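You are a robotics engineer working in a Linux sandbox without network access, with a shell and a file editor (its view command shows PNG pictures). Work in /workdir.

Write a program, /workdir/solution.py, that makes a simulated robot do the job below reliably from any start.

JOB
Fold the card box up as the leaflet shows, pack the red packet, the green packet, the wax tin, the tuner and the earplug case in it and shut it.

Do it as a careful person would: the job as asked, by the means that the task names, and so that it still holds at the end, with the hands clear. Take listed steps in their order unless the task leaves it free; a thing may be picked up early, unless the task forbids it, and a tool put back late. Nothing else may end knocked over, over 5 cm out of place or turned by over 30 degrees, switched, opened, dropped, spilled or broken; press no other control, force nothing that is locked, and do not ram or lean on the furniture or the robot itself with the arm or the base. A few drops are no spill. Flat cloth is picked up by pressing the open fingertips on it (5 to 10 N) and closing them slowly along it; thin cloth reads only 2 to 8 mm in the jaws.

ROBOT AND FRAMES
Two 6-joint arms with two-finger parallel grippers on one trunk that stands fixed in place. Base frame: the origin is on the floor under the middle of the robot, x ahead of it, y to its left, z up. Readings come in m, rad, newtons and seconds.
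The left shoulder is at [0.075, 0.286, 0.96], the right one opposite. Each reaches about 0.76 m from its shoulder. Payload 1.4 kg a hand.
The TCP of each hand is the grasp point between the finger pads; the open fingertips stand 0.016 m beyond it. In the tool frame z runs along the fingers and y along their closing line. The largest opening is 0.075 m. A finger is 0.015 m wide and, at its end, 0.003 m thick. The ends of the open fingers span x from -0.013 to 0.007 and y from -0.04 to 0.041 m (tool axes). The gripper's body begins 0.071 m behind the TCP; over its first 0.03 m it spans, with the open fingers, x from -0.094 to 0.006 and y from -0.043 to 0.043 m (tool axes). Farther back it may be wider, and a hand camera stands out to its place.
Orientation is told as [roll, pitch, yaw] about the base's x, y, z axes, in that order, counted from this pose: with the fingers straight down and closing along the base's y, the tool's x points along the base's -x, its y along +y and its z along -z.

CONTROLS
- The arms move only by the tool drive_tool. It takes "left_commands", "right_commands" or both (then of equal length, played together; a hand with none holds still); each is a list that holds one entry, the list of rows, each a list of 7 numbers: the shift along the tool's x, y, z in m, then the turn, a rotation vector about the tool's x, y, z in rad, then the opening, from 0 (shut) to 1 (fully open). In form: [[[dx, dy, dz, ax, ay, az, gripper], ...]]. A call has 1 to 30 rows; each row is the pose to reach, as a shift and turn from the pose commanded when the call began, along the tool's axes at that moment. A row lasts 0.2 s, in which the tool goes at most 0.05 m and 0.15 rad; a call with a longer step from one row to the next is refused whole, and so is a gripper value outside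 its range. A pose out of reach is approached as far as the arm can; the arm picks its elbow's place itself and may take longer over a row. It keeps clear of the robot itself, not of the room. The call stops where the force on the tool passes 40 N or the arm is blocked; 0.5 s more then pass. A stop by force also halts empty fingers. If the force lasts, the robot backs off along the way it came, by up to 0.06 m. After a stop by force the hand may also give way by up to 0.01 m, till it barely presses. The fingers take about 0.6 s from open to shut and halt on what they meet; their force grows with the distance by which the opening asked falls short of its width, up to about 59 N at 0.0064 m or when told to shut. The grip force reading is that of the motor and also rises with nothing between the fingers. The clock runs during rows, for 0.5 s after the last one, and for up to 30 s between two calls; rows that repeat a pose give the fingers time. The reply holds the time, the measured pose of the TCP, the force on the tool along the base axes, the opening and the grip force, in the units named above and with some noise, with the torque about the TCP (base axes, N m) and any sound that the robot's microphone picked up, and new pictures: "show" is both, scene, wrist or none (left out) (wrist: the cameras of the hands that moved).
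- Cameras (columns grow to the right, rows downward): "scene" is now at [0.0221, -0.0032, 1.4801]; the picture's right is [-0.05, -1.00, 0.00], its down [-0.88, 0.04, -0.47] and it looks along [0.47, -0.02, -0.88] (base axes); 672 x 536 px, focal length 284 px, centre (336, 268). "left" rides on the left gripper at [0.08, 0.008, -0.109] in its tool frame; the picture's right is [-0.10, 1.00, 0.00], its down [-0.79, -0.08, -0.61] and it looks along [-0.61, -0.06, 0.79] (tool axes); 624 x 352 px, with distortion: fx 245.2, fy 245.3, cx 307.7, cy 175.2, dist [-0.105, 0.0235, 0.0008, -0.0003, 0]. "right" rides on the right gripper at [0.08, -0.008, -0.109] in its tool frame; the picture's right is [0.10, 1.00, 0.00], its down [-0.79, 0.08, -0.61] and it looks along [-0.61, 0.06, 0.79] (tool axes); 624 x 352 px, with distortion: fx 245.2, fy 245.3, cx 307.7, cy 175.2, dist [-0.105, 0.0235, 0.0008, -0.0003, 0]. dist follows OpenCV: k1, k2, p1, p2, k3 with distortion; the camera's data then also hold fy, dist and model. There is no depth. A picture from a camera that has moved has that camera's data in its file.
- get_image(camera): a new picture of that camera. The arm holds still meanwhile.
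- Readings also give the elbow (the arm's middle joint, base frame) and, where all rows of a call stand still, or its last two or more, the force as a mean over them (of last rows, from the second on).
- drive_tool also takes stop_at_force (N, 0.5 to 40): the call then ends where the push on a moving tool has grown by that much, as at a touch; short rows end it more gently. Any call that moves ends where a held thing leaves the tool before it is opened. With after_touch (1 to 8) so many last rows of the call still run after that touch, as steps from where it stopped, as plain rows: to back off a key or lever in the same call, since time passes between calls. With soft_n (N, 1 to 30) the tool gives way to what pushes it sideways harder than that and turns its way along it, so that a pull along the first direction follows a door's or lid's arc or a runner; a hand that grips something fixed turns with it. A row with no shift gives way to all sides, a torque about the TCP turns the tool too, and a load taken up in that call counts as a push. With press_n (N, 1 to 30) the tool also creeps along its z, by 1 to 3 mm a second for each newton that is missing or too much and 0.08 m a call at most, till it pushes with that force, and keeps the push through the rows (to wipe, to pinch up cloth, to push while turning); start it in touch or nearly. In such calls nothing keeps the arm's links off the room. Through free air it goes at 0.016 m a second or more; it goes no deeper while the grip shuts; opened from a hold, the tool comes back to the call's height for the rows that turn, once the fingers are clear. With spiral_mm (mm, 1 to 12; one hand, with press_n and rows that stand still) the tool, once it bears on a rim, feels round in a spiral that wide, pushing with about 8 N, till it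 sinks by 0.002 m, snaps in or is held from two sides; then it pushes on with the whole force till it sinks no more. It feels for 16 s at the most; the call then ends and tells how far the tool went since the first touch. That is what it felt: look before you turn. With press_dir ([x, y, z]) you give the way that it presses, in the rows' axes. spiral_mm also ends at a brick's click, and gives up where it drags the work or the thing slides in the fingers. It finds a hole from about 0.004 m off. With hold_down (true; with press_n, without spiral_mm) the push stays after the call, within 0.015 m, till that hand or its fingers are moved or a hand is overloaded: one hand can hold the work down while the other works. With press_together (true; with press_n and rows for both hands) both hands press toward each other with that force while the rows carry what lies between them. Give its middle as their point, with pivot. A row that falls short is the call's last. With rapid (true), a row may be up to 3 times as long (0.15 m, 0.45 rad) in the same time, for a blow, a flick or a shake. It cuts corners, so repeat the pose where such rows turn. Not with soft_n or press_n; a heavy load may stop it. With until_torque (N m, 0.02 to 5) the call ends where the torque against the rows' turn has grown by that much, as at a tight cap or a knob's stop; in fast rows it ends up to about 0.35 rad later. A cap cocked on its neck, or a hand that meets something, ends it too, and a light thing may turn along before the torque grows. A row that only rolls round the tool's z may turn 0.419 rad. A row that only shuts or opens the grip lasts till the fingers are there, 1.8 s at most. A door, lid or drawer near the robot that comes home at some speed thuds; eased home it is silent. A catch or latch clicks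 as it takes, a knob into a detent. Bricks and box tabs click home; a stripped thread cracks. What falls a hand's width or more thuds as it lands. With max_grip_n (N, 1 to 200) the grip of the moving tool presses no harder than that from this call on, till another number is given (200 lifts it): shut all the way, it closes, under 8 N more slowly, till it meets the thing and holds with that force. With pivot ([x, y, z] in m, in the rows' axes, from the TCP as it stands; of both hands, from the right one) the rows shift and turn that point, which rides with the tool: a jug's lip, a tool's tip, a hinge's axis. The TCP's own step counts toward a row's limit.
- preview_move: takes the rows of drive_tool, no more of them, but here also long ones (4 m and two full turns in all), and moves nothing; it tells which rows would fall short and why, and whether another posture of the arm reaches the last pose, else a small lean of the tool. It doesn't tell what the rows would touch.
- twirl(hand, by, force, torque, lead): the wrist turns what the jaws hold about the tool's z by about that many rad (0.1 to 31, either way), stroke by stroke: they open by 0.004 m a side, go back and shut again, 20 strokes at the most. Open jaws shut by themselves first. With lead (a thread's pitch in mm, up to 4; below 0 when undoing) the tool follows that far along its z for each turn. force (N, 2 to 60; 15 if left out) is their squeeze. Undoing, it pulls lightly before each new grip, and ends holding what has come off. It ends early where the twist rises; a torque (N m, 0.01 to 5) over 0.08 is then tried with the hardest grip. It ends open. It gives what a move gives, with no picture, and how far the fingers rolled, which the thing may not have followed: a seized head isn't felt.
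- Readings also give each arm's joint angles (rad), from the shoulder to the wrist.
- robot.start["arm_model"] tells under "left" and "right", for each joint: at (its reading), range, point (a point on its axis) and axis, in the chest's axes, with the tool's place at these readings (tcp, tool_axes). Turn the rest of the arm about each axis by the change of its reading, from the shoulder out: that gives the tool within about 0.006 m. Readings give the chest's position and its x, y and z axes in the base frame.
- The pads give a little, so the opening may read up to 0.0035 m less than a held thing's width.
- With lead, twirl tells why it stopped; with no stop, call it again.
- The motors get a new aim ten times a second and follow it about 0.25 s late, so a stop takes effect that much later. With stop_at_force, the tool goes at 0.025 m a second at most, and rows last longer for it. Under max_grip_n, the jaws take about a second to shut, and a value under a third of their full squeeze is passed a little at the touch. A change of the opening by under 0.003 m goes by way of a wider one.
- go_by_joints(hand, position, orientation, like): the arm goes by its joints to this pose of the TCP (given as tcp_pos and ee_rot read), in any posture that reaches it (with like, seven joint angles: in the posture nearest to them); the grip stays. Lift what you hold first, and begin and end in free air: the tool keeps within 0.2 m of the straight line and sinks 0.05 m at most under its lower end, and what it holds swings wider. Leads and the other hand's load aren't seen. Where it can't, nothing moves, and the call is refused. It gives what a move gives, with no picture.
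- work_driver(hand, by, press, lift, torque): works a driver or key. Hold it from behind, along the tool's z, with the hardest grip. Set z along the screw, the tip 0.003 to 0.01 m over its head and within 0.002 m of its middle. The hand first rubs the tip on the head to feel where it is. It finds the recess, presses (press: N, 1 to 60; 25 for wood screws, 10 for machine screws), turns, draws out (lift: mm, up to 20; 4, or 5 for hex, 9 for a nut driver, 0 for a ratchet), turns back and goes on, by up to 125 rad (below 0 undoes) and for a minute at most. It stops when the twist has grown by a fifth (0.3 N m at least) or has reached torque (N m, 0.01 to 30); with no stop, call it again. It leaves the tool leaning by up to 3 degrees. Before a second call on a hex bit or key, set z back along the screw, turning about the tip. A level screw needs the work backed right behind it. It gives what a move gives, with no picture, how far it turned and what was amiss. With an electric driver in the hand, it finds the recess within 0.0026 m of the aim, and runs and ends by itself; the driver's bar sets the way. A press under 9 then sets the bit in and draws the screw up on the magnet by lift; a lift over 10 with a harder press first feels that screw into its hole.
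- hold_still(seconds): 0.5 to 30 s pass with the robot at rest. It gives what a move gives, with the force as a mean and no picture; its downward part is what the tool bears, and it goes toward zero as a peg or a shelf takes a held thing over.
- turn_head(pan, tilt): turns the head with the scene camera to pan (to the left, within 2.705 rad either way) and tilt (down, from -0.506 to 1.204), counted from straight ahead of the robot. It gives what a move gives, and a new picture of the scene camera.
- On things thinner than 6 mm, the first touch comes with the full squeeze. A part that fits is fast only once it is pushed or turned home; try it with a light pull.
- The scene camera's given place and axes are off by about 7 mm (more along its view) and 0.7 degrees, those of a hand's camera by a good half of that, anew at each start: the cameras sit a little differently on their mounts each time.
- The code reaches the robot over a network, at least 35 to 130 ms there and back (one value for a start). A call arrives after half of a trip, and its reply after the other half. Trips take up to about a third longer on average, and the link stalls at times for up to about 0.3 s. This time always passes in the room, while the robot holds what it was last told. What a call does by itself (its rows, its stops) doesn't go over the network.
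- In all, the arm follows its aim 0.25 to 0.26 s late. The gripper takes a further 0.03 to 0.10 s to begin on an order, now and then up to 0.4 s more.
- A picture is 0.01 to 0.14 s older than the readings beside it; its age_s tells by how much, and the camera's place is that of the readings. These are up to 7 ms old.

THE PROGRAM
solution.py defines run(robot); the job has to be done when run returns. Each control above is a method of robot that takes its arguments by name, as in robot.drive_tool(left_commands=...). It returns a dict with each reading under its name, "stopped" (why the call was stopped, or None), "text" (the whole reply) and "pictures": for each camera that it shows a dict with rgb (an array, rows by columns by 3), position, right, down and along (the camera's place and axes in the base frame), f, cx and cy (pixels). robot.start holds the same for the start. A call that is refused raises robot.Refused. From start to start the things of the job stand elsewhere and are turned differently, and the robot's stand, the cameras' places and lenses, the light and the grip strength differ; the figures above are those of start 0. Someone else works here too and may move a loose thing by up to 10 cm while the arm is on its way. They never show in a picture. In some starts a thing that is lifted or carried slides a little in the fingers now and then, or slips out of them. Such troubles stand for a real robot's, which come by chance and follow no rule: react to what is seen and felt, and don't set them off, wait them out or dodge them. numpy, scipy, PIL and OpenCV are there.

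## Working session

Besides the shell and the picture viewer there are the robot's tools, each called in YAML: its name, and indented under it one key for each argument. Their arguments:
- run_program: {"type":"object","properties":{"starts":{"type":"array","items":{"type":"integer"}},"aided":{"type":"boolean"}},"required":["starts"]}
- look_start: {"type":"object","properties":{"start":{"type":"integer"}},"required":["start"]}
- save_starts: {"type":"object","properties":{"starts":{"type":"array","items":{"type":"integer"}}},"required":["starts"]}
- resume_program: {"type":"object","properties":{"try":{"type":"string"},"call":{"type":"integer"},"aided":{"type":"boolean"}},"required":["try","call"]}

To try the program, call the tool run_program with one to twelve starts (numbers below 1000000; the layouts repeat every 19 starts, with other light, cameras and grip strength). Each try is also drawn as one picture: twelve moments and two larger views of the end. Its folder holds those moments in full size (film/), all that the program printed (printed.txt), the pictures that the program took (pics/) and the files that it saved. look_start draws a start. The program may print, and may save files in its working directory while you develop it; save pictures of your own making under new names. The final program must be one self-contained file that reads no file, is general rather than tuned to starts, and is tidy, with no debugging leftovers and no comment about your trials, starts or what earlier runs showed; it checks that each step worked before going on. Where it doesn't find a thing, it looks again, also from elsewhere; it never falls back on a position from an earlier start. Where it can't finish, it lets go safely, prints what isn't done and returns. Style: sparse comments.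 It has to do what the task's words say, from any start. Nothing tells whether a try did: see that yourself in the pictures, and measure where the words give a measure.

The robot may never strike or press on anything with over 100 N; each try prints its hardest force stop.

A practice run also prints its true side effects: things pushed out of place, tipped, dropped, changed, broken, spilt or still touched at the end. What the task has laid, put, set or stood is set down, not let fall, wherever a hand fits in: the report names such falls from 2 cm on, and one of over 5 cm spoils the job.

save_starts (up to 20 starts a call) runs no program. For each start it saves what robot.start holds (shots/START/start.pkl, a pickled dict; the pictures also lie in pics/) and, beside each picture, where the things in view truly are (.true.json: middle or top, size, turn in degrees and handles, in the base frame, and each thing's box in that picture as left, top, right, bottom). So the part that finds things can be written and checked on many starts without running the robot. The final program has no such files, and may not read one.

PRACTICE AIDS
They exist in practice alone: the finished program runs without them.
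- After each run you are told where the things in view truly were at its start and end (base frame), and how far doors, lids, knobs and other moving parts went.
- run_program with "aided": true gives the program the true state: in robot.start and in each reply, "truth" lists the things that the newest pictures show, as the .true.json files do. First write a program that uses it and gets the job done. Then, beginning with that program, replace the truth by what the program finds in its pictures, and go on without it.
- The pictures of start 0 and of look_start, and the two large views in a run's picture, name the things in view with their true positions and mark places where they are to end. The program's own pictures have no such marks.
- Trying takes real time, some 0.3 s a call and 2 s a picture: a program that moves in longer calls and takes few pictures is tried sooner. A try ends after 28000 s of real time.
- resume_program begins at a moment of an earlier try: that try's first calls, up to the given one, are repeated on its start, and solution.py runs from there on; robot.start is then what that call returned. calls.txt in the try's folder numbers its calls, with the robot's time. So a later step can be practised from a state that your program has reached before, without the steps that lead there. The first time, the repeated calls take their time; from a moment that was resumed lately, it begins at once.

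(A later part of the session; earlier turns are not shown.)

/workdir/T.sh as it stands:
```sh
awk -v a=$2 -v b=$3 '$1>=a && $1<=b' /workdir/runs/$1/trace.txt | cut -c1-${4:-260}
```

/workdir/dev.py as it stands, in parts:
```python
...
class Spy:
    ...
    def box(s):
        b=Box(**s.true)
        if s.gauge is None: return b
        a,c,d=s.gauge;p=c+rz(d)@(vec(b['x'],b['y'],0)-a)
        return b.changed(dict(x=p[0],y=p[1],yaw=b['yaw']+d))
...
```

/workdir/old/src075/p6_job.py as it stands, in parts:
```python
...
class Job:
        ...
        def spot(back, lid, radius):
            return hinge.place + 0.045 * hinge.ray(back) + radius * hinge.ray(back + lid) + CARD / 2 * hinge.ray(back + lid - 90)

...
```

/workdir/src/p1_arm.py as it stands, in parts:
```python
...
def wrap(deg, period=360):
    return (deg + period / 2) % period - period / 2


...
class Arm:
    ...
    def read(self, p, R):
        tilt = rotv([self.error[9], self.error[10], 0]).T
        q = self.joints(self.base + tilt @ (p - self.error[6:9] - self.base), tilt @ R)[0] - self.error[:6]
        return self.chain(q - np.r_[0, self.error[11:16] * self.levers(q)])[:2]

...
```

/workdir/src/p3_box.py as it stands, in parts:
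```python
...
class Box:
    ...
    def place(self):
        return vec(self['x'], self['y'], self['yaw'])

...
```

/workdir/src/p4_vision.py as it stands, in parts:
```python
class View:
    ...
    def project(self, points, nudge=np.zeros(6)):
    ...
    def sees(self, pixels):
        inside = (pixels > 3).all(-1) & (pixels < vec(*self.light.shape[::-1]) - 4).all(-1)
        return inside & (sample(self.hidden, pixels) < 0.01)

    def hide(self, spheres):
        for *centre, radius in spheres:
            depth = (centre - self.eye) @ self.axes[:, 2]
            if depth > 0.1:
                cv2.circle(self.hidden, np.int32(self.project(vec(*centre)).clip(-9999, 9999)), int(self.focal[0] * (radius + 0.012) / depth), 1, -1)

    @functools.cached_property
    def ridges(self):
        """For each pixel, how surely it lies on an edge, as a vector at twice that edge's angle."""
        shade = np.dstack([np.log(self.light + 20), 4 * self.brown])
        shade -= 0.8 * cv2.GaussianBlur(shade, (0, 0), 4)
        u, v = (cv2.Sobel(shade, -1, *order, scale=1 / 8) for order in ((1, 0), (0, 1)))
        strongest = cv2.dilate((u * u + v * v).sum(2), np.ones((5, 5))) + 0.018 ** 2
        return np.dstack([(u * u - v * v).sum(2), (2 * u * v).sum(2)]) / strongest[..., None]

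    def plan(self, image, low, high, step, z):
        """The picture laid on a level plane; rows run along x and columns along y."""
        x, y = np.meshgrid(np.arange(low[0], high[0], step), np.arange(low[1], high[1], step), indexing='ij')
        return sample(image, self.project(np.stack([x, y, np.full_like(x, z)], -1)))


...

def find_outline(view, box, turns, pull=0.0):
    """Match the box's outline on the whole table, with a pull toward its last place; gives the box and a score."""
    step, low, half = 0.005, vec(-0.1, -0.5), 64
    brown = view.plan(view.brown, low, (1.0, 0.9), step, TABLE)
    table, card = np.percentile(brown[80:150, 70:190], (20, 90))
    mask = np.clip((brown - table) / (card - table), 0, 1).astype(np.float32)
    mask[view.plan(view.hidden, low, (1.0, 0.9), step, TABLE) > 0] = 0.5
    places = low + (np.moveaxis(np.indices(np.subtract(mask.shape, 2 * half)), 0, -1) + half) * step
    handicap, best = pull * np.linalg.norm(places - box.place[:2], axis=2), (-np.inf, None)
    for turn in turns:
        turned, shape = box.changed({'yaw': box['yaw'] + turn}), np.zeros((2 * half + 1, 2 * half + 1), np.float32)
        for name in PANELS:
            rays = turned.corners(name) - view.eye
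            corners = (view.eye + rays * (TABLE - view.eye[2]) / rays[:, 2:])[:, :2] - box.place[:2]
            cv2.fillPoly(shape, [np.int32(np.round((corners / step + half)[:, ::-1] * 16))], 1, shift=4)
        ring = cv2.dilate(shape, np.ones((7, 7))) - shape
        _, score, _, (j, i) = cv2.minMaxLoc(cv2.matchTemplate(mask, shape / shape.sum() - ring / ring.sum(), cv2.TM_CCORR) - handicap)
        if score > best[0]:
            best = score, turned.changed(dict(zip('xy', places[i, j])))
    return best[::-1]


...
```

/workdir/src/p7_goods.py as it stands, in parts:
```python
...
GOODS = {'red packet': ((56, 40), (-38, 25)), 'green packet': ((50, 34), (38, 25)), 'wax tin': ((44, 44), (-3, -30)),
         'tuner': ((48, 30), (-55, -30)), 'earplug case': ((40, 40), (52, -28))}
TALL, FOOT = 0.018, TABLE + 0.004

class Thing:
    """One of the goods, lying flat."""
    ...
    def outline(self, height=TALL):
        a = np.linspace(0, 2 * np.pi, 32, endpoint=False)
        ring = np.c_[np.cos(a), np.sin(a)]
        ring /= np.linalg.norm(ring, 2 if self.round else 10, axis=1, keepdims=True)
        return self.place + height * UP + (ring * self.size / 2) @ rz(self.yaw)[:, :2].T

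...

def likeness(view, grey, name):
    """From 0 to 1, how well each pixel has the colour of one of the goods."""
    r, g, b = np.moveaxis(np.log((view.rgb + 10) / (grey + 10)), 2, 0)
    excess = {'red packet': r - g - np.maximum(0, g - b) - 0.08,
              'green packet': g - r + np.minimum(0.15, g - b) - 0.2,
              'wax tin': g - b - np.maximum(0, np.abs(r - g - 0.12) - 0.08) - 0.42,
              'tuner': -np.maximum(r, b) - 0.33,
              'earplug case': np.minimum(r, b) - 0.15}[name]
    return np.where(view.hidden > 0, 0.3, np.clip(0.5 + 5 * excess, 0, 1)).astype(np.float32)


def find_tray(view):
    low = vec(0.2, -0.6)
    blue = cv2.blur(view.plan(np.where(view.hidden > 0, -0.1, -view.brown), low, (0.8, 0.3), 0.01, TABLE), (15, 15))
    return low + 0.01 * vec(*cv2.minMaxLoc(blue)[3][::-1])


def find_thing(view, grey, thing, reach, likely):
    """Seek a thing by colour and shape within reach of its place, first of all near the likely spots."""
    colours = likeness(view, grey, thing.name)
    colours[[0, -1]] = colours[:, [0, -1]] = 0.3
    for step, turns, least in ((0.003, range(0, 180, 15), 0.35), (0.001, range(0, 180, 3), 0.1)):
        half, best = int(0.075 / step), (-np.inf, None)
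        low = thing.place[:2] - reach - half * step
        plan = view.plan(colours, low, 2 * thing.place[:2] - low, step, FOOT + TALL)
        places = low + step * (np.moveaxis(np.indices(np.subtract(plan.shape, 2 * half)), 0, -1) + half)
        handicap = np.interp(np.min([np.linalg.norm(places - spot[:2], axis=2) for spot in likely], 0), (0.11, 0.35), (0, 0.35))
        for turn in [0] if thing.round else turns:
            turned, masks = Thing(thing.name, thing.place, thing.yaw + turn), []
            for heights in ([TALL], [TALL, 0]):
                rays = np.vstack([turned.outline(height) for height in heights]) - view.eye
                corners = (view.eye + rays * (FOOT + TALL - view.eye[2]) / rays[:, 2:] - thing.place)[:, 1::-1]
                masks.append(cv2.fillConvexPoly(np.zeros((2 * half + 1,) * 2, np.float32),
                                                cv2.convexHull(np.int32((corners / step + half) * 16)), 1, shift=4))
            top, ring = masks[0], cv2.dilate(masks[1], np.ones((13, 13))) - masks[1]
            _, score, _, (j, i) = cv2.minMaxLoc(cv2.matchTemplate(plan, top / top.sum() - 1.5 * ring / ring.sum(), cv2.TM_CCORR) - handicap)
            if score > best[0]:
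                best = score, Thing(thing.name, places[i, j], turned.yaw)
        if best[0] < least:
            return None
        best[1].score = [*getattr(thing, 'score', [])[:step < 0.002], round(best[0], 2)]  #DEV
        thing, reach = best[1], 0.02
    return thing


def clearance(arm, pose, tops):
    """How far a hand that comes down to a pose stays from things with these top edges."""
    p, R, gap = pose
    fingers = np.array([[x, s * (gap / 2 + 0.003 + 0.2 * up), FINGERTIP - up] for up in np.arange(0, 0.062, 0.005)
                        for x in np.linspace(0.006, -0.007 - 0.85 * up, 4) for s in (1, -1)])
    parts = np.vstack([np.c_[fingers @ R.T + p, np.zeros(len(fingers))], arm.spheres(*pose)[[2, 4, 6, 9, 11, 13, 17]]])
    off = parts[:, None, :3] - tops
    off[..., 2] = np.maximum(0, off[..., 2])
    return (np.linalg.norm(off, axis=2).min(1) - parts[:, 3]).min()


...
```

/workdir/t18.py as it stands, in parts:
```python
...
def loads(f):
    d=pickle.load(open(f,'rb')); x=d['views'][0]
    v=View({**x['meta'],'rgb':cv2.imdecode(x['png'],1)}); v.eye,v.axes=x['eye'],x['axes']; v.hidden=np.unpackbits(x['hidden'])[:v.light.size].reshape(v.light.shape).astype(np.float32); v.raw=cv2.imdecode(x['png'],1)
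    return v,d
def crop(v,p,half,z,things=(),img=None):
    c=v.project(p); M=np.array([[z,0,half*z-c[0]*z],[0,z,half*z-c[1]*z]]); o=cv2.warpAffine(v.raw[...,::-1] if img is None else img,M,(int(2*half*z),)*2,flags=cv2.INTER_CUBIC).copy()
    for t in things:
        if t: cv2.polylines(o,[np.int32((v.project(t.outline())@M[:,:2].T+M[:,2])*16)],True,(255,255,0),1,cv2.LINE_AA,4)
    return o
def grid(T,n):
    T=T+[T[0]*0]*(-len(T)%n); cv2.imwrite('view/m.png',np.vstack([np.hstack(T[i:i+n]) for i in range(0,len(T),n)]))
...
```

```bash
cd /workdir; sh T.sh 077_start4 246 266 200; for s in 0 2 10 14 16; do echo $s; grep -B3 -A1 heard runs/077_start$s/trace.txt | grep roll_front| cut -c1-210; done
```

```text
246 let_go:155 l(-89,73,61) e(0,-2,-1) F(1,-1,-2) g25.0/0 y=178 rfe=100 top=66 rs=82 front=84 ls=84 lbe=1
247 hold_side:290 l(101,76,64) e(-1,1,3) F(4,2,-1) g30.1/0 
248 hold_side:291 l(94,60,31) e(-2,3,6) F(3,2,1) g2.2/57 
249 hold_side:292 l(88,62,29) e(15,-2,30) F(3,3,10) g1.8/57 rfe=89 rs=92
250 lean:318 r(27,-40,34) e(4,14,18) F(0,-0,3) g37.0/0 inner=26 top=92 front=87 ls=89
251 lean:318 r(28,-41,33) e(5,15,24) F(-1,6,5) g23.9/4 inner=40 top=98 front=89
252 lean:318 r(28,-36,22) e(5,15,26) F(-1,-3,5) g34.0/1 
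253 lean:318 r(28,-35,23) e(-1,7,10) F(-1,7,2) g33.9/2 
254 lean:318 r(30,-46,22) e(-0,14,12) F(-0,2,2) g15.2/51 inner=84 top=82
255 lean:318 r(33,-49,22) e(2,11,11) F(-1,-2,1) g11.3/57 inner=102 top=72
256 lean:318 r(31,-49,23) e(2,12,12) F(3,-1,3) g10.5/57 inner=107
257 lean:318 r(35,-53,25) e(4,7,14) F(-3,-3,4) g9.0/57 y=171 yaw=-18 inner=110 z=6 tilt=4
258 lean:318 r(32,-53,23) e(3,8,12) F(4,6,4) g9.6/57 top=68 z=0 tilt=0
259 lean:318 r(32,-53,23) e(3,8,12) F(2,2,4) g10.1/13 
260 roll_front:339 r(34,-54,22) e(4,14,14) F(-1,-4,4) g10.2/13 l(89,57,31) e(-2,-1,5) F(-3,-3,2) g2.1/57 
261 let_go:155 l(89,72,59) e(-0,-3,-2) F(-0,-1,-2) g25.2/0 inner=105 top=75 z=4 tilt=4
262 let_go:155 r(20,-70,44) e(2,-0,-2) F(1,5,-2) g40.1/0 inner=108 top=70 z=-0 tilt=0
263 watch:49 r(34,-314,187) e(1,1,0) F(1,1,0) g74.9/0 
264 watch:49 l(-143,232,166) e(0,-1,-0) F(1,2,1) g75.0/0 
0
232 roll_front:339 r(26,-57,16) e(-3,11,8) F(0,-2,2) g10.0/13 l(90,53,29) e(-1,-5,3) F(0,-2,2) g2.2/60 
2
290 roll_front:339 r(29,-54,16) e(-1,13,7) F(-0,1,1) g9.8/14 l(89,54,27) e(-2,-4,2) F(-5,-6,3) g2.0/59 
10
406 roll_front:339 r(29,-52,18) e(-1,15,9) F(0,4,2) g10.2/12 l(91,54,29) e(1,-4,4) F(2,-0,2) g1.9/55 inner=108
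14
294 roll_front:321 r(31,-88,37) e(1,-2,3) F(-1,-4,3) g71.8/0 
295 roll_front:322 r(23,-13,116) e(3,-1,2) F(-0,-2,-2) g74.9/0 
298 roll_front:325 l(-18,34,6) e(-3,-1,1) F(1,1,-0) g0.0/36 
16
291 roll_front:339 r(32,-50,20) e(2,17,12) F(1,5,2) g10.7/14 l(90,59,30) e(-1,1,4) F(1,-0,1) g2.1/59 
--
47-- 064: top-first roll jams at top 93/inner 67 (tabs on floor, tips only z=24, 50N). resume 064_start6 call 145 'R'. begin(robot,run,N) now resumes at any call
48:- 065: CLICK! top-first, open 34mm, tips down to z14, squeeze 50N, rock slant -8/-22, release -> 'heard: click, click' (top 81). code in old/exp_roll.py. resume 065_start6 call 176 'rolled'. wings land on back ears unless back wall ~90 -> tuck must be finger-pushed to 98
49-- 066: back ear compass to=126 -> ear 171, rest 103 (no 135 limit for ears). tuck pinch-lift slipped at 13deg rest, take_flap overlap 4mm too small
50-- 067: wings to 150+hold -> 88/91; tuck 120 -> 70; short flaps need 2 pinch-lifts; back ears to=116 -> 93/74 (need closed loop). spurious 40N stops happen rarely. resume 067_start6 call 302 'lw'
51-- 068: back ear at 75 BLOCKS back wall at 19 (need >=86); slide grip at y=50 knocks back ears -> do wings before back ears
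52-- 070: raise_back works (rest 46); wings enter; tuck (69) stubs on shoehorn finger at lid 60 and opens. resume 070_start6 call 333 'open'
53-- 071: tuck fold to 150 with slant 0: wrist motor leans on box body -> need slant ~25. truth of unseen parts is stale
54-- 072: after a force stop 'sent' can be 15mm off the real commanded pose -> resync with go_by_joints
--
56-- (ctx6) 074: shut v1 bug: left A finger pressed the lid early (closing line steeper than lid)
57:- 075: SHUT WORKS (tuck rest 69): back 87.6 lid 93.4 flap 86 stays by friction, no click. right push reached only flap 96 (e=-22,-17): tight
58-- new harness: mark() saves state<call>.pkl at each step; begin(robot,run,call); look<call>.pkl = vision data; trace.txt per call; stub.py = dev solution.py
```

```bash
cd /workdir; sh T.sh 077_start0 222 234 200;  sh T.sh 077_start16 283 293 200;  for s in 0 2 10 14 16; do grep -n -i click runs/077_start$s/calls.txt runs/077_start$s/trace.txt | cut -c1-220; done; sed -n '/locking/,/ flap/p' runs/077_start14/log.txt runs/077_start10/log.txt | cut -c1-150
```

```text
222 lean:318 r(25,-40,35) e(0,0,0) F(-1,-2,2) g28.3/1 top=96 inner=34 front=88 stopped in row 2 (right hand): the held thing left the tool; the commanded pose is now the measured one
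223 lean:318 r(24,-40,30) e(2,16,23) F(-0,-0,4) g25.3/2 inner=43
224 lean:318 r(24,-35,16) e(2,17,22) F(0,-3,4) g34.4/1 
225 lean:318 r(25,-35,17) e(-3,7,4) F(1,3,1) g33.6/1 inner=46
226 lean:318 r(26,-46,17) e(-3,14,7) F(-0,3,1) g12.8/58 top=73 inner=100
227 lean:318 r(30,-50,20) e(-1,10,8) F(-0,9,-0) g10.3/44 top=70 inner=108 front=90 z=4 tilt=3
228 lean:318 r(26,-55,17) e(-2,6,6) F(1,2,3) g9.5/40 y=179 z=0 tilt=0
229 lean:318 r(30,-58,20) e(-1,3,8) F(-3,2,2) g8.6/58 top=72 z=6 tilt=4
230 lean:318 r(27,-56,17) e(-2,5,6) F(2,10,1) g9.5/59 z=0 tilt=1
231 lean:318 r(26,-55,17) e(-3,5,6) F(1,4,1) g10.0/13 
232 roll_front:339 r(26,-57,16) e(-3,11,8) F(0,-2,2) g10.0/13 l(90,53,29) e(-1,-5,3) F(0,-2,2) g2.2/60 
233 let_go:155 l(89,73,55) e(-1,-2,-6) F(-0,-0,-2) g25.1/0 top=78 inner=103 z=4 tilt=4
234 let_go:155 r(17,-71,41) e(0,-2,-5) F(-0,2,-2) g40.2/0 top=82 inner=97 z=0 tilt=0 heard: click, click
283 lean:318 r(28,-36,20) e(5,16,24) F(0,-3,6) g32.1/1 inner=43
284 lean:318 r(29,-35,20) e(0,7,8) F(-1,4,2) g32.3/3 
285 lean:318 r(30,-43,19) e(1,16,9) F(-1,2,1) g17.0/55 top=86 inner=78
286 lean:318 r(34,-47,20) e(3,13,9) F(-1,1,1) g11.9/48 x=350 top=72 inner=101
287 lean:318 r(31,-46,21) e(2,14,10) F(2,6,2) g10.8/42 inner=106
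288 lean:318 r(35,-50,21) e(4,10,10) F(-3,-2,2) g9.8/38 yaw=-17 top=70 z=4 tilt=3
289 lean:318 r(32,-49,20) e(3,11,9) F(3,5,2) g9.7/38 inner=110 z=-0 tilt=0
290 lean:318 r(32,-49,20) e(3,11,9) F(2,2,2) g10.7/14 
291 roll_front:339 r(32,-50,20) e(2,17,12) F(1,5,2) g10.7/14 l(90,59,30) e(-1,1,4) F(1,-0,1) g2.1/59 
292 let_go:155 l(89,77,58) e(0,2,-3) F(-4,-2,1) g25.2/0 y=173 top=79 inner=102 z=6 tilt=4
293 let_go:155 r(16,-69,40) e(-1,0,-6) F(1,-5,0) g40.7/0 yaw=-20 inner=98 z=0 tilt=0 heard: click, click
runs/077_start0/trace.txt:161:234 let_go:155 r(17,-71,41) e(0,-2,-5) F(-0,2,-2) g40.2/0 top=82 inner=97 z=0 tilt=0 heard: click, click
runs/077_start2/trace.txt:205:292 let_go:155 r(16,-69,40) e(-1,0,-6) F(1,-1,0) g40.2/0 top=81 inner=98 z=0 heard: click, click
runs/077_start10/trace.txt:305:408 let_go:155 r(17,-71,41) e(-0,-1,-5) F(1,0,-2) g40.1/0 top=81 inner=98 z=0 tilt=0 heard: click, click
runs/077_start14/trace.txt:206:297 lean:318 r(17,-24,52) e(4,18,26) F(0,-5,6) g47.3/0 top=81 inner=98 heard: click, click
runs/077_start16/trace.txt:206:293 let_go:155 r(16,-69,40) e(-1,0,-6) F(1,-5,0) g40.7/0 yaw=-20 inner=98 z=0 tilt=0 heard: click, click
@222 locking the front wall
 lift 55.0 43
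  > y=316 front=22 !inner-10
@240 locking the front wall
  > x=382 y=162 yaw=-19 !top+9 !inner-10
 held y=184 front=81 top=66 inner=26 rfe=89 rs=92 lfe=88 ls=84
 squeezed 9.8 y=177 front=90 top=69 inner=111 ls=89 rbe=-2
  > top=77 inner=102 ?front88 ?inner100
@282 locking the front wall
  > y=160
 held x=375 top=81 inner=98 rbe=1
 squeezed 0.3 y=151 rbe=-2
  > x=365 y=126
@324 flap
@230 locking the front wall
 lift 55.0 43
  > front=24 ?front24
@246 locking the front wall
  > x=368 y=163 yaw=-19
TROUBLE stopped in row 13 (right hand): the arm was blocked; the commanded pos ['achieve:32', 'roll_front:322']
  > y=189 front=41 top=53 rs=75
@272 locking the front wall
  > y=165 front=38 rs=79 rfe=73
 held ls=83 front=0 top=107 inner=17 rs=92 rfe=71
 squeezed 0.3 lfe=60 top=65 inner=10
  > x=359 y=152 front=12 rs=83 !top-24 !inner+29
@314 locking the front wall
TROUBLE stopped in row 2 (left hand): the force on the tool passed its limit a ['achieve:32', 'roll_front:328', 'hold_side:291']
  > y=175 lfe=81 front=51 rfe=81 !top-24 !inner+28
@342 locking the front wall
 held x=366 ls=85 lfe=77 front=28 top=100 inner=16 rs=92 rfe=88
 squeezed 0.0 lfe=70 front=22 top=72 inner=11
  > y=168 ls=82 front=26 top=60 inner=8 rs=83 rfe=71 !top-23 !inner+31
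@376 locking the front wall
 held y=193 ls=86 lfe=88 front=81 top=78 inner=15 rs=91 rfe=89
 squeezed 9.4 y=183 yaw=-16 ls=90 front=90 top=69 inner=111
  > top=81 inner=98 ?front90 ?inner97
@415 flap
```

```bash
cd /workdir; sh T.sh 077_start4 353 372 170; echo;  sh T.sh 077_start10 256 262 200; echo; sh T.sh 077_start10 284 292 170; echo; sh T.sh 077_start10 346 354 170; echo;  sh T.sh 077_start0 209 217 170
```

```text
353 pin:223 l(-14,39,2) e(1,-23,42) F(-2,-2,17) g0.0/28 
354 roll_front:320 r(26,-132,75) e(2,0,3) F(-1,-0,4) g69.4/0 
355 roll_front:321 r(31,-88,35) e(1,-2,1) F(-1,-2,4) g69.4/0 
356 roll_front:322 r(23,-13,114) e(3,-2,0) F(-2,-4,3) g69.4/0 rfe=81 inner=53 top=50 front=50
357 lean:318 r(20,-21,71) e(2,4,9) F(0,-3,2) g49.3/0 inner=57 top=54 front=47 lfe=80
358 lean:318 r(20,-18,62) e(6,23,34) F(-0,-2,6) g46.3/0 rfe=86 front=51 lfe=86 ls=83
359 roll_front:325 l(-16,35,6) e(-1,0,2) F(-5,-2,2) g0.0/29 
360 hold_side:290 l(-101,75,64) e(1,-0,3) F(0,-1,2) g30.2/0 inner=60
361 hold_side:291 l(-96,59,28) e(-0,1,3) F(-1,0,2) g2.4/57 rfe=83 lfe=89
362 hold_side:292 l(-92,59,28) e(-7,-1,2) F(-4,-1,0) g2.2/57 ls=92
363 roll_front:326 l(-92,59,28) e(-1,1,3) F(-0,1,1) g2.2/57 
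364 let_go:155 l(-90,73,61) e(-1,-2,-1) F(-2,-3,0) g25.1/0 lfe=83 ls=84
365 hold_side:290 l(102,75,63) e(-0,0,3) F(4,3,-0) g30.2/0 
366 hold_side:291 l(97,58,28) e(1,0,3) F(2,1,1) g2.5/57 rfe=87 top=50 front=54
367 hold_side:292 l(92,60,26) e(19,-4,27) F(4,2,8) g2.4/57 rs=92
368 lean:318 r(24,-24,45) e(1,29,28) F(-0,-2,4) g36.5/0 inner=64 top=53 front=49
369 lean:318 r(24,-33,33) e(1,23,24) F(-2,-6,6) g25.4/0 front=47 ls=87
370 lean:318 r(25,-26,26) e(2,25,30) F(0,-1,6) g33.8/0 inner=66 top=57 front=44 lfe=86 ls=90
371 lean:318 r(27,-27,28) e(-2,15,15) F(-1,-1,3) g34.1/0 
372 lean:318 r(28,-43,21) e(-1,16,11) F(0,4,2) g0.0/43 front=36 lfe=84

256 pin:223 l(-16,39,1) e(2,-22,47) F(0,-0,18) g0.0/41 
257 roll_front:320 r(27,-132,75) e(2,0,2) F(1,-0,3) g70.0/0 
258 roll_front:321 r(31,-88,36) e(1,-1,2) F(-0,-3,3) g70.0/0 
259 roll_front:322 r(33,-57,60) e(0,0,0) F(-0,-1,-0) g70.0/0 y=183 front=46 top=53 rs=75 stopped in row 13 (right hand): the arm was blocked; the commanded pose is now the measured one
260 recover:41 r(32,-57,60) e(-1,1,0) F(-0,0,-1) g75.1/0 
261 recover:41 r(25,-83,88) e(-3,3,1) F(2,3,-3) g75.1/0 front=41
262 recover:41 r(26,-84,139) e(-3,3,2) F(0,2,-4) g75.1/0 

284 roll_front:321 r(31,-86,37) e(1,1,2) F(1,-3,4) g69.9/0 
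285 roll_front:322 r(22,-15,113) e(3,-3,-1) F(0,-1,1) g69.9/0 ls=77 front=43 top=65
286 lean:318 r(24,-17,79) e(7,8,17) F(1,-2,4) g48.6/0 front=33 top=86 inner=13 rfe=71
287 lean:318 r(22,-30,45) e(10,13,21) F(2,-2,4) g46.1/0 front=1 top=106 inner=17
288 roll_front:325 l(-16,38,6) e(-1,3,1) F(0,1,3) g0.1/39 
289 hold_side:290 l(-100,75,63) e(2,0,2) F(-0,-0,1) g29.9/0 
290 hold_side:291 l(-95,61,27) e(1,3,2) F(-0,1,1) g2.3/56 ls=80
291 hold_side:292 l(-90,60,27) e(-5,0,1) F(-5,-3,4) g2.3/55 ls=91
292 roll_front:326 l(-90,60,27) e(0,2,1) F(-2,-0,2) g2.3/54 

346 roll_front:321 r(30,-87,41) e(-0,-1,6) F(0,-2,3) g70.0/0 front=57 top=76
347 roll_front:322 r(22,-13,116) e(3,-1,2) F(-0,-1,2) g70.0/0 ls=79 front=51 top=66 rs=79 rfe=78
348 lean:318 r(23,-17,79) e(6,8,17) F(1,-4,2) g48.9/0 lfe=75 front=44 top=84 inner=12 rfe=75
349 lean:318 r(21,-21,56) e(10,22,32) F(1,0,8) g46.5/0 ls=83 lfe=80 front=29 top=99 inner=15 rs=83 rfe=79
350 roll_front:325 l(-17,34,6) e(-2,-0,1) F(0,0,1) g0.2/39 
351 hold_side:290 l(-100,74,62) e(2,-1,2) F(-2,-1,3) g29.9/0 
352 hold_side:291 l(-95,57,26) e(1,-1,1) F(-1,0,1) g2.2/55 lfe=83
353 hold_side:292 l(-91,58,26) e(-6,-2,-0) F(-3,-2,2) g2.2/55 ls=91 lfe=87
354 roll_front:326 l(-91,58,25) e(-0,-0,0) F(-4,-3,1) g2.2/55 

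209 roll_front:322 r(30,-50,67) e(11,-36,-45) F(-0,-7,-2) g72.5/2 rfe=105 top=57 front=89 rs=76 lfe=106
210 lean:318 r(30,-53,48) e(13,-26,-12) F(-1,-10,4) g49.0/1 rfe=113 inner=11 front=94 rs=79 lfe=113 ls=79
211 lean:318 r(31,-53,44) e(17,-8,21) F(-3,-17,11) g46.8/1 top=62 inner=18 rs=82 ls=82
212 roll_front:325 l(-16,36,7) e(-1,1,2) F(-1,-0,0) g0.1/46 y=182 rfe=108 top=70 inner=14 front=89 lfe=108
213 hold_side:290 l(-102,76,63) e(-0,1,2) F(-1,-0,2) g30.3/0 top=72
214 hold_side:291 l(-99,60,26) e(-3,2,1) F(-0,-0,2) g2.5/59 rfe=104 inner=19 rs=85 lfe=94 ls=85 z=2
215 hold_side:292 l(-94,61,26) e(-9,1,0) F(-4,0,0) g1.9/59 rfe=100 top=76 inner=14 front=86 lfe=90 ls=92
216 roll_front:326 l(-94,61,26) e(-4,3,1) F(-2,1,-0) g1.9/59 rfe=98 lbe=2
217 let_go:155 l(-91,73,60) e(-1,-1,-2) F(-1,-2,1) g25.2/0 rfe=90 top=84 front=80 rs=87 ls=87 z=-0
```

```bash
cd /workdir; for r in 076_start1 076_start16 077_start2 077_start4 077_start14 077_start16; do grep -m3 -A2 roll_front runs/$r/trace.txt | sed -n '2,5p' | cut -d' ' -f3- | cut -c1-110 | sed -E 's/ g[0-9./]+//' | tr '\n' '|'; echo; done; sh T.sh 077_start10 380 383 150; echo; for s in 0 2 16; do grep -B2 'take_flap:148.*stopped' runs/077_start$s/trace.txt | cut -c1-130; done;  sed -n '/ flap$/,/back ear/p' runs/077_start2/log.txt | cut -c1-100 | tr '\n' '|' | sed -E 's/  +/ /g'
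```

```text
r(29,-88,34) e(-1,-2,-1) F(-0,-3,4) |r(30,-50,67) e(10,-37,-45) F(1,-8,-2) front=86 top=56 rfe=100 rs=76 lfe=98 ls=77|r(30,-51,49) e(12,-25,-12) F(0,-11,4) front=93 inner=10 rfe=111 rs=79 lfe=111 ls=79|r(28,-51,44) e(15,-8,19) F(-0,-12,9) top=63 inner=17 rs=83 ls=83|
r(30,-88,35) e(0,-1,1) F(-0,-3,3) |r(29,-48,68) e(9,-35,-43) F(-1,-9,-1) lfe=101 top=56 front=88 rfe=104 rs=75|r(28,-51,48) e(10,-24,-12) F(1,-10,2) lfe=110 front=93 rfe=110 rs=79|r(28,-51,42) e(14,-8,17) F(-1,-8,7) ls=84 top=67 inner=15 rs=84|
r(31,-87,35) e(1,-1,1) F(-1,-3,4) |r(29,-50,67) e(9,-37,-45) F(1,-8,-2) rfe=106 front=88 top=56 lfe=106|r(29,-51,49) e(11,-24,-11) F(1,-7,3) rfe=114 front=94 rs=77 lfe=114 ls=77|r(29,-51,45) e(14,-8,19) F(-2,-11,10) rfe=117 top=60 inner=17 rs=80 lfe=117 ls=80|
r(30,-88,35) e(0,-1,0) F(-1,-3,2) |r(29,-49,66) e(9,-36,-46) F(0,-9,-4) rfe=104 top=50 front=88 lfe=104|r(29,-51,49) e(10,-24,-11) F(-1,-8,4) rfe=113 rs=77 front=94 lfe=113 ls=77|r(29,-50,45) e(14,-7,19) F(-2,-9,9) rfe=116 inner=23 top=54 rs=80 lfe=116 ls=80|
r(31,-87,36) e(1,-1,2) F(-0,-3,2) |r(32,-50,68) e(12,-37,-44) F(2,-7,-3) front=88 top=48 rfe=105 lfe=100 ls=76|r(31,-51,50) e(13,-25,-10) F(-1,-12,4) front=94 rfe=112 rs=76 lfe=108|r(30,-50,44) e(16,-7,20) F(-1,-8,8) top=50 inner=30 rs=80 lfe=112 ls=80|
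r(29,-89,36) e(-1,-2,2) F(-0,-2,3) |r(28,-51,66) e(8,-38,-46) F(0,-6,-1) lfe=98 ls=75 top=55 front=85 rfe=103 rs=70|r(28,-51,49) e(10,-24,-12) F(1,-3,1) lfe=113 front=94 rfe=116 rs=76|r(30,-50,44) e(15,-7,18) F(-2,-10,11) lfe=116 ls=81 top=61 inner=16 rs=80|
380 roll_front:321 r(31,-89,36) e(1,-3,2) F(-1,-2,2) g69.7/0 
381 roll_front:322 r(32,-47,76) e(12,-34,-36) F(1,-7,-1) g70.1/1 ls=77 lfe=112 front=94 top=54 rs=77 rfe=112
382 lean:318 r(32,-52,50) e(15,-25,-10) F(1,-6,3) g49.0/1 top=56
383 lean:318 r(31,-51,45) e(18,-7,21) F(-1,-10,9) g46.5/0 ls=81 lfe=115 top=60 inner=17 rs=81 rfe=115

318 watch:49 l(195,284,166) e(-0,-2,0) F(0,-2,0) g75.2/0 
322 take_flap:147 l(132,202,71) e(2,-1,2) F(1,0,3) g26.7/0 
323 take_flap:148 l(102,202,15) e(0,0,0) F(1,-1,0) g26.7/0  stopped in row 6 (left hand): the force on the tool passed its limit a
419 watch:49 l(120,295,165) e(0,-0,-1) F(1,-2,-0) g74.5/0 
423 take_flap:147 l(-130,203,73) e(1,0,4) F(-0,1,-0) g26.3/0 
424 take_flap:148 l(-103,204,17) e(0,0,0) F(0,1,-0) g26.3/0  stopped in row 6 (left hand): the force on the tool passed its limit 
--
430 recover:41 l(112,298,163) e(1,0,-3) F(0,-1,-1) g74.8/0 
435 take_flap:147 l(-132,205,69) e(-1,2,1) F(1,-0,2) g26.5/0 
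436 take_flap:148 l(-104,204,17) e(0,0,0) F(-0,-0,0) g26.5/0  stopped in row 6 (left hand): the force on the tool passed its limit
362 watch:49 l(195,244,164) e(1,-1,-1) F(1,-0,0) g75.1/0 
366 take_flap:147 l(134,203,65) e(2,-0,-0) F(-2,0,-2) g27.0/0 
367 take_flap:148 l(107,202,22) e(0,0,0) F(-1,2,2) g33.7/6  stopped in row 5 (left hand): the force on the tool passed its limit a
@297 flap| > x=380 y=130 yaw=12| lift 55.0 33| > flap=23|@319 flap| bent 83.4| > flap=42|@329 flap| bent 118.7| > x=387 y=121 flap=70|@340 right wing| > x=517 y=237 yaw=92| lift 55.0 33| > rw=23|@365 right wing| bent 83.1| > y=229 rw=42|@375 right wing| bent 148.1| > rw=89|@386 left wing| > x=542 y=216 yaw=72 !y+3| lift 55.0 33| > lw=23|@412 left wing| bent 81.8| > lw=41|@422 left wing|TROUBLE stopped in row 6 (left hand): the force on the tool passed its limit a ['fold_wing:350', 'fo| > |@434 left wing|TROUBLE stopped in row 6 (left hand): the force on the tool passed its limit a ['fold_wing:350', 'fo| > |@446 left wing| bent 150.7| > y=223 lw=90|@457 right back ear|
```

```bash
cd /workdir; python3 - <<'E'
p='/workdir/src/p7_goods.py'; s=open(p).read()
a=s.index('def likeness'); b=s.index('def find_tray')
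s=s[:a]+'''def likeness(view, grey, name):
    """How much of a thing's colour each pixel has, and the levels that may part it from its surroundings."""
    r, g, b = np.moveaxis(np.log((view.rgb + 10) / (grey + 10)), 2, 0)
    return {'red packet': (r - g - np.maximum(0, g - b), (0.05, 0.2, 0.35)),
            'green packet': (g - r + np.minimum(0.15, g - b), (0.1, 0.2, 0.35)),
            'wax tin': (g - b - np.maximum(0, np.abs(r - g - 0.12) - 0.08), (0.3, 0.45, 0.6)),
            'tuner': (-np.maximum(r, b) - np.maximum(0, r - b), np.arange(0.25, 1.1, 0.1)),
            'earplug case': (np.minimum(r, b) - np.abs(r - g), (-0.3, -0.15, 0, 0.15, 0.3))}[name]


'''+s[b:]
a=s.index('def find_thing'); b=s.index('def clearance')
s=s[:a]+'''def stencil(eye, thing, step, half):
    """Weights for a plan view: for the thing's top, and against a ring round all that is seen of it."""
    masks = np.zeros((2, 2 * half + 1, 2 * half + 1), np.float32)
    for mask, heights in zip(masks, ([TALL], [TALL, 0])):
        rays = np.vstack([thing.outline(height) for height in heights]) - eye
        corners = (eye + rays * (FOOT + TALL - eye[2]) / rays[:, 2:] - thing.place)[:, 1::-1]
        cv2.fillConvexPoly(mask, cv2.convexHull(np.int32((corners / step + half) * 16)), 1, shift=4)
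    ring = cv2.dilate(masks[1], np.ones((13, 13))) - masks[1]
    return masks[0] / masks[0].sum() - 1.5 * ring / ring.sum()


def find_thing(view, grey, thing, reach, likely):
    """Seek a thing by colour and shape within reach of its place, first of all near the likely spots."""
    colour, levels = likeness(view, grey, thing.name)
    colour[view.hidden > 0] = colour[[0, -1]] = colour[:, [0, -1]] = np.nan
    for step, turn, least in ((0.003, 30, 0.4), (0.001, 3, 0.2)):
        half, best = int(0.066 / step), (least, None)
        low = thing.place[:2] - reach - half * step
        plan = view.plan(colour, low, 2 * thing.place[:2] - low, step, FOOT + TALL)
        plans = [np.float32(np.nan_to_num(np.clip(0.5 + 6 * (plan - level), 0, 1), nan=0.4)) for level in levels]
        places = low + step * (np.moveaxis(np.indices(np.subtract(plan.shape, 2 * half)), 0, -1) + half)
        handicap = np.interp(np.min([np.linalg.norm(places - spot[:2], axis=2) for spot in likely], 0), (0.11, 0.35), (0, 0.35))
        for yaw in range(0, 1 if thing.round else 180, turn):
            weights = stencil(view.eye, Thing(thing.name, thing.place, yaw), step, half)
            for plan in plans:
                _, score, _, (j, i) = cv2.minMaxLoc(cv2.matchTemplate(plan, weights, cv2.TM_CCORR) - handicap)
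                if score > best[0]:
                    best = score, Thing(thing.name, places[i, j], yaw)
        if best[1]: best[1].score = [*thing.score[:step < 0.002], round(best[0], 2)]  #DEV
        thing, reach = best[1], 0.02
        if thing is None:
            break
    return thing


'''+s[b:]
s=s.replace("TALL, FOOT = 0.018, TABLE + 0.004","TALL, FOOT = 0.019, TABLE + 0.004")
open(p,'w').write(s)
E
cat > t19.py <<'E'
from t18 import *
T=[]; S=collections.defaultdict(list); t0=time.time(); k=0
for run in sorted(glob.glob('runs/'+sys.argv[1]+'*')):
    for f in sorted(glob.glob(run+'/seek*.pkl'))[:int(sys.argv[2])]:
        v,d=loads(f); box=Box(**d['box']); tb=d['things']['card box']; sc=d['camera']=='scene'
        for n in GOODS:
            if n not in d['things']: continue
            tt=d['things'][n]; tp=box.at(0,0,0)+rz(box['yaw']-tb['yaw'])*0@UP+vec(*tt['centre'])-vec(*tb['centre'])
            if not sc and (np.linalg.norm(tp[:2]-d['asked'][0].place[:2])>.1 or not v.sees(v.project(Thing(n,tp,0).outline())).all()): continue
            t=find_thing(v,d['grey'],Thing(n,d['asked'][0].place,0),d['reach'],[find_tray(v),box.place] if sc else [d['asked'][0].place]); k+=1
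            e=(np.linalg.norm(t.place[:2]-tp[:2])*1e3,0 if t.round else abs(wrap(t.yaw-tt['yaw'],90 if n[0]=='e' else 180)),*t.score) if t else (999,99,0,0)
            if e[0]>22 or e[1]>(20 if sc else 8): print(f[9:],d['camera'],n,np.round(e,2).tolist()); T.append(crop(v,tp+.02*UP,*((40,2) if sc else (80,1)),[t]))
            else: S[d['camera'],n].append(e)
np.set_printoptions(precision=2)
for n,a in sorted(S.items()): print(n,len(a),'max',np.max(a,0)[:2],'min',np.min(a,0)[2:])
print((time.time()-t0)/k)
if T: grid(T[:24],8)
E
python3 t19.py 077 11
```

```text
start0/seek547.pkl right tuner [18.97, 13.0, 0.61, 0.64]
start10/seek720.pkl scene tuner [9.18, 84.0, 0.73, 0.56]
start14/seek555.pkl scene red packet [14.54, 87.0, 0.84, 0.64]
start14/seek578.pkl scene red packet [14.45, 85.0, 0.81, 0.66]
start14/seek604.pkl right tuner [12.16, 42.0, 0.61, 0.6]
start2/seek560.pkl right tuner [11.28, 71.0, 0.65, 0.64]
('right', 'earplug case') 4 max [6.36 3.  ] min [0.62 0.84]
('right', 'green packet') 15 max [7.12 5.  ] min [0.75 0.73]
('right', 'red packet') 9 max [6.49 3.  ] min [0.81 0.81]
('right', 'tuner') 13 max [7.96 2.  ] min [0.5  0.49]
('right', 'wax tin') 11 max [7.49 0.  ] min [0.69 0.78]
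('scene', 'earplug case') 24 max [5.16 8.  ] min [0.79 0.91]
('scene', 'green packet') 24 max [7. 5.] min [0.83 0.64]
('scene', 'red packet') 22 max [5.5 5. ] min [0.83 0.8 ]
('scene', 'tuner') 23 max [6.49 8.  ] min [0.64 0.49]
('scene', 'wax tin') 24 max [8.49 0.  ] min [0.86 0.65]
0.24516125679016113
```

```bash
cd /workdir; cat > t20.py <<'E'
from t18 import *
T=[];U=[]
for f in ('0/seek547','14/seek604','2/seek560','10/seek720'):
    v,d=loads(f'runs/077_start{f}.pkl'); box=Box(**d['box']); tb=d['things']['card box']; tp=box.at(0,0,0)+vec(*d['things']['tuner']['centre'])-vec(*tb['centre']); sc=d['camera']=='scene'
    t=find_thing(v,d['grey'],Thing('tuner',tp,0),.1,[tp]); a=(25,5) if sc else (62.5,2)
    T.append(crop(v,tp+.02*UP,*a,[t],np.uint8((v.raw[...,::-1]*2.).clip(0,255))))
    U.append(crop(v,tp+.02*UP,*a,[],cv2.applyColorMap(np.uint8((likeness(v,d['grey'],'tuner')[0]*170).clip(0,255)),cv2.COLORMAP_TURBO)))
grid(T+U,4)
E
python3 t20.py
```

```text
(no output)
```

View /workdir/view/m.png

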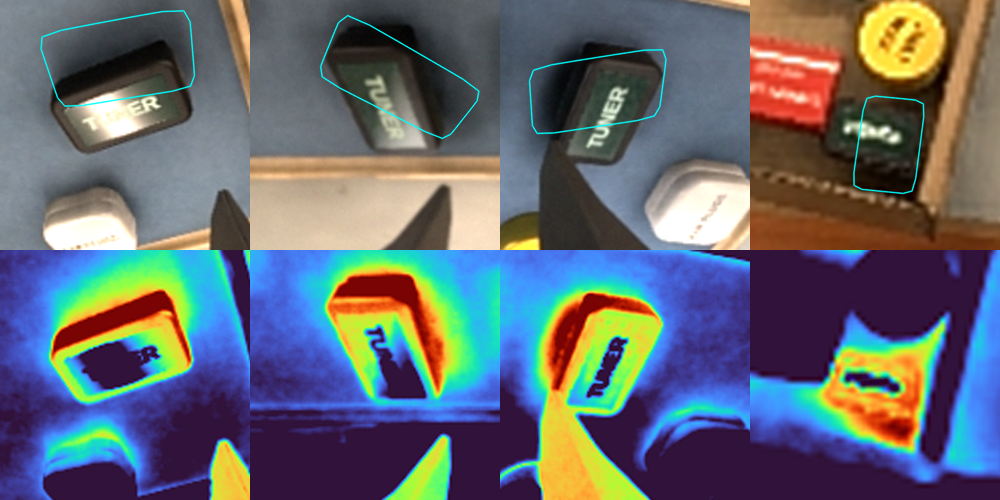

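```bash
cd /workdir; python3 - <<'E'
p='/workdir/src/p4_vision.py'; s=open(p).read()
a=s.index('    @functools.cached_property\n    def ridges'); b=s.index('    def plan(')
s=s[:a]+'''    @functools.cached_property
    def shade(self):
        return np.dstack([np.log(self.light + 20), 4 * self.brown])

    @functools.cached_property
    def ridges(self):
        return edge_field(self.shade)

'''+s[b:]
s=s.replace('''def find_outline(''','''def edge_field(shade):
    """For each pixel, how surely it lies on an edge, as a vector at twice that edge's angle."""
    shade = shade - 0.8 * cv2.GaussianBlur(shade, (0, 0), 4)
    u, v = (cv2.Sobel(shade, -1, *order, scale=1 / 8) for order in ((1, 0), (0, 1)))
    strongest = cv2.dilate((u * u + v * v).sum(2), np.ones((5, 5))) + 0.018 ** 2
    return np.dstack([(u * u - v * v).sum(2), (2 * u * v).sum(2)]) / strongest[..., None]


def find_outline(''')
open(p,'w').write(s)
p='/workdir/src/p7_goods.py'; s=open(p).read()
a=s.index('def stencil'); b=s.index('def clearance')
s=s[:a]+'''def stencils(eye, thing, step, half):
    """Weights for a plan view: for the thing's colour, against that colour round it, and for its edges."""
    masks = np.zeros((2, 2 * half + 1, 2 * half + 1), np.float32)
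    for mask, heights in zip(masks, ([TALL], [TALL, 0])):
        rays = np.vstack([thing.outline(height) for height in heights]) - eye
        corners = (eye + rays * (FOOT + TALL - eye[2]) / rays[:, 2:] - thing.place)[:, 1::-1]
        cv2.fillConvexPoly(mask, cv2.convexHull(np.int32((corners / step + half) * 16)), 1, shift=4)
    ring = cv2.dilate(masks[1], np.ones((13, 13))) - masks[1]
    v, u = np.gradient(cv2.GaussianBlur(masks.sum(0), (0, 0), 0.9))
    slope = np.hypot(u, v) + 1e-9
    return masks[0] / masks[0].sum() - 1.5 * ring / ring.sum(), np.dstack([u * u - v * v, 2 * u * v]) / slope[..., None] / slope.sum()


def find_thing(view, grey, thing, reach, likely):
    """Seek a thing by colour and shape within reach of its place, first of all near the likely spots."""
    colour, levels = likeness(view, grey, thing.name)
    colour[view.hidden > 0] = colour[[0, -1]] = colour[:, [0, -1]] = np.nan
    for step, turn, by_edges in ((0.003, 30, 0), (0.001, 3, 2)):
        half, best = int(0.066 / step), (0.33, None)
        low = thing.place[:2] - reach - half * step
        plan, shade = (view.plan(image, low, 2 * thing.place[:2] - low, step, FOOT + TALL) for image in (colour, view.shade))
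        plans, field = [np.float32(np.nan_to_num(np.clip(0.5 + 6 * (plan - level), 0, 1), nan=0.4)) for level in levels], edge_field(shade)
        places = low + step * (np.moveaxis(np.indices(np.subtract(plan.shape, 2 * half)), 0, -1) + half)
        handicap = np.interp(np.min([np.linalg.norm(places - spot[:2], axis=2) for spot in likely], 0), (0.11, 0.35), (0, 0.35))
        for yaw in range(0, 1 if thing.round else 180, turn):
            area, edges = stencils(view.eye, Thing(thing.name, thing.place, yaw), step, half)
            scores = np.max([cv2.matchTemplate(plan, area, cv2.TM_CCORR) for plan in plans], 0) - handicap
            _, score, _, (j, i) = cv2.minMaxLoc(scores + by_edges * cv2.matchTemplate(field, edges, cv2.TM_CCORR))
            if score > best[0]:
                best = score, Thing(thing.name, places[i, j], yaw)
        if best[1]: best[1].score = [*thing.score[:step < 0.002], round(best[0], 2)]  #DEV
        thing, reach = best[1], 0.028
        if thing is None:
            break
    return thing


'''+s[b:]
open(p,'w').write(s)
E
python3 t19.py 077 14
```

```text
start14/seek644.pkl right green packet [23.7, 2.0, 0.54, 0.94]
('right', 'earplug case') 5 max [7.67 4.  ] min [0.62 1.44]
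('right', 'green packet') 18 max [7.12 3.  ] min [0.55 1.26]
('right', 'red packet') 9 max [6.5 1. ] min [0.81 1.65]
('right', 'tuner') 22 max [7.18 3.  ] min [0.5  0.88]
('right', 'wax tin') 11 max [7.21 0.  ] min [0.69 1.33]
('scene', 'earplug case') 28 max [ 5.5 11. ] min [0.79 1.59]
('scene', 'green packet') 28 max [4.51 3.  ] min [0.83 1.23]
('scene', 'red packet') 28 max [5.5 3. ] min [0.81 1.35]
('scene', 'tuner') 28 max [6.49 9.  ] min [0.64 0.99]
('scene', 'wax tin') 28 max [5.81 0.  ] min [0.86 1.31]
0.4157371798765312
```

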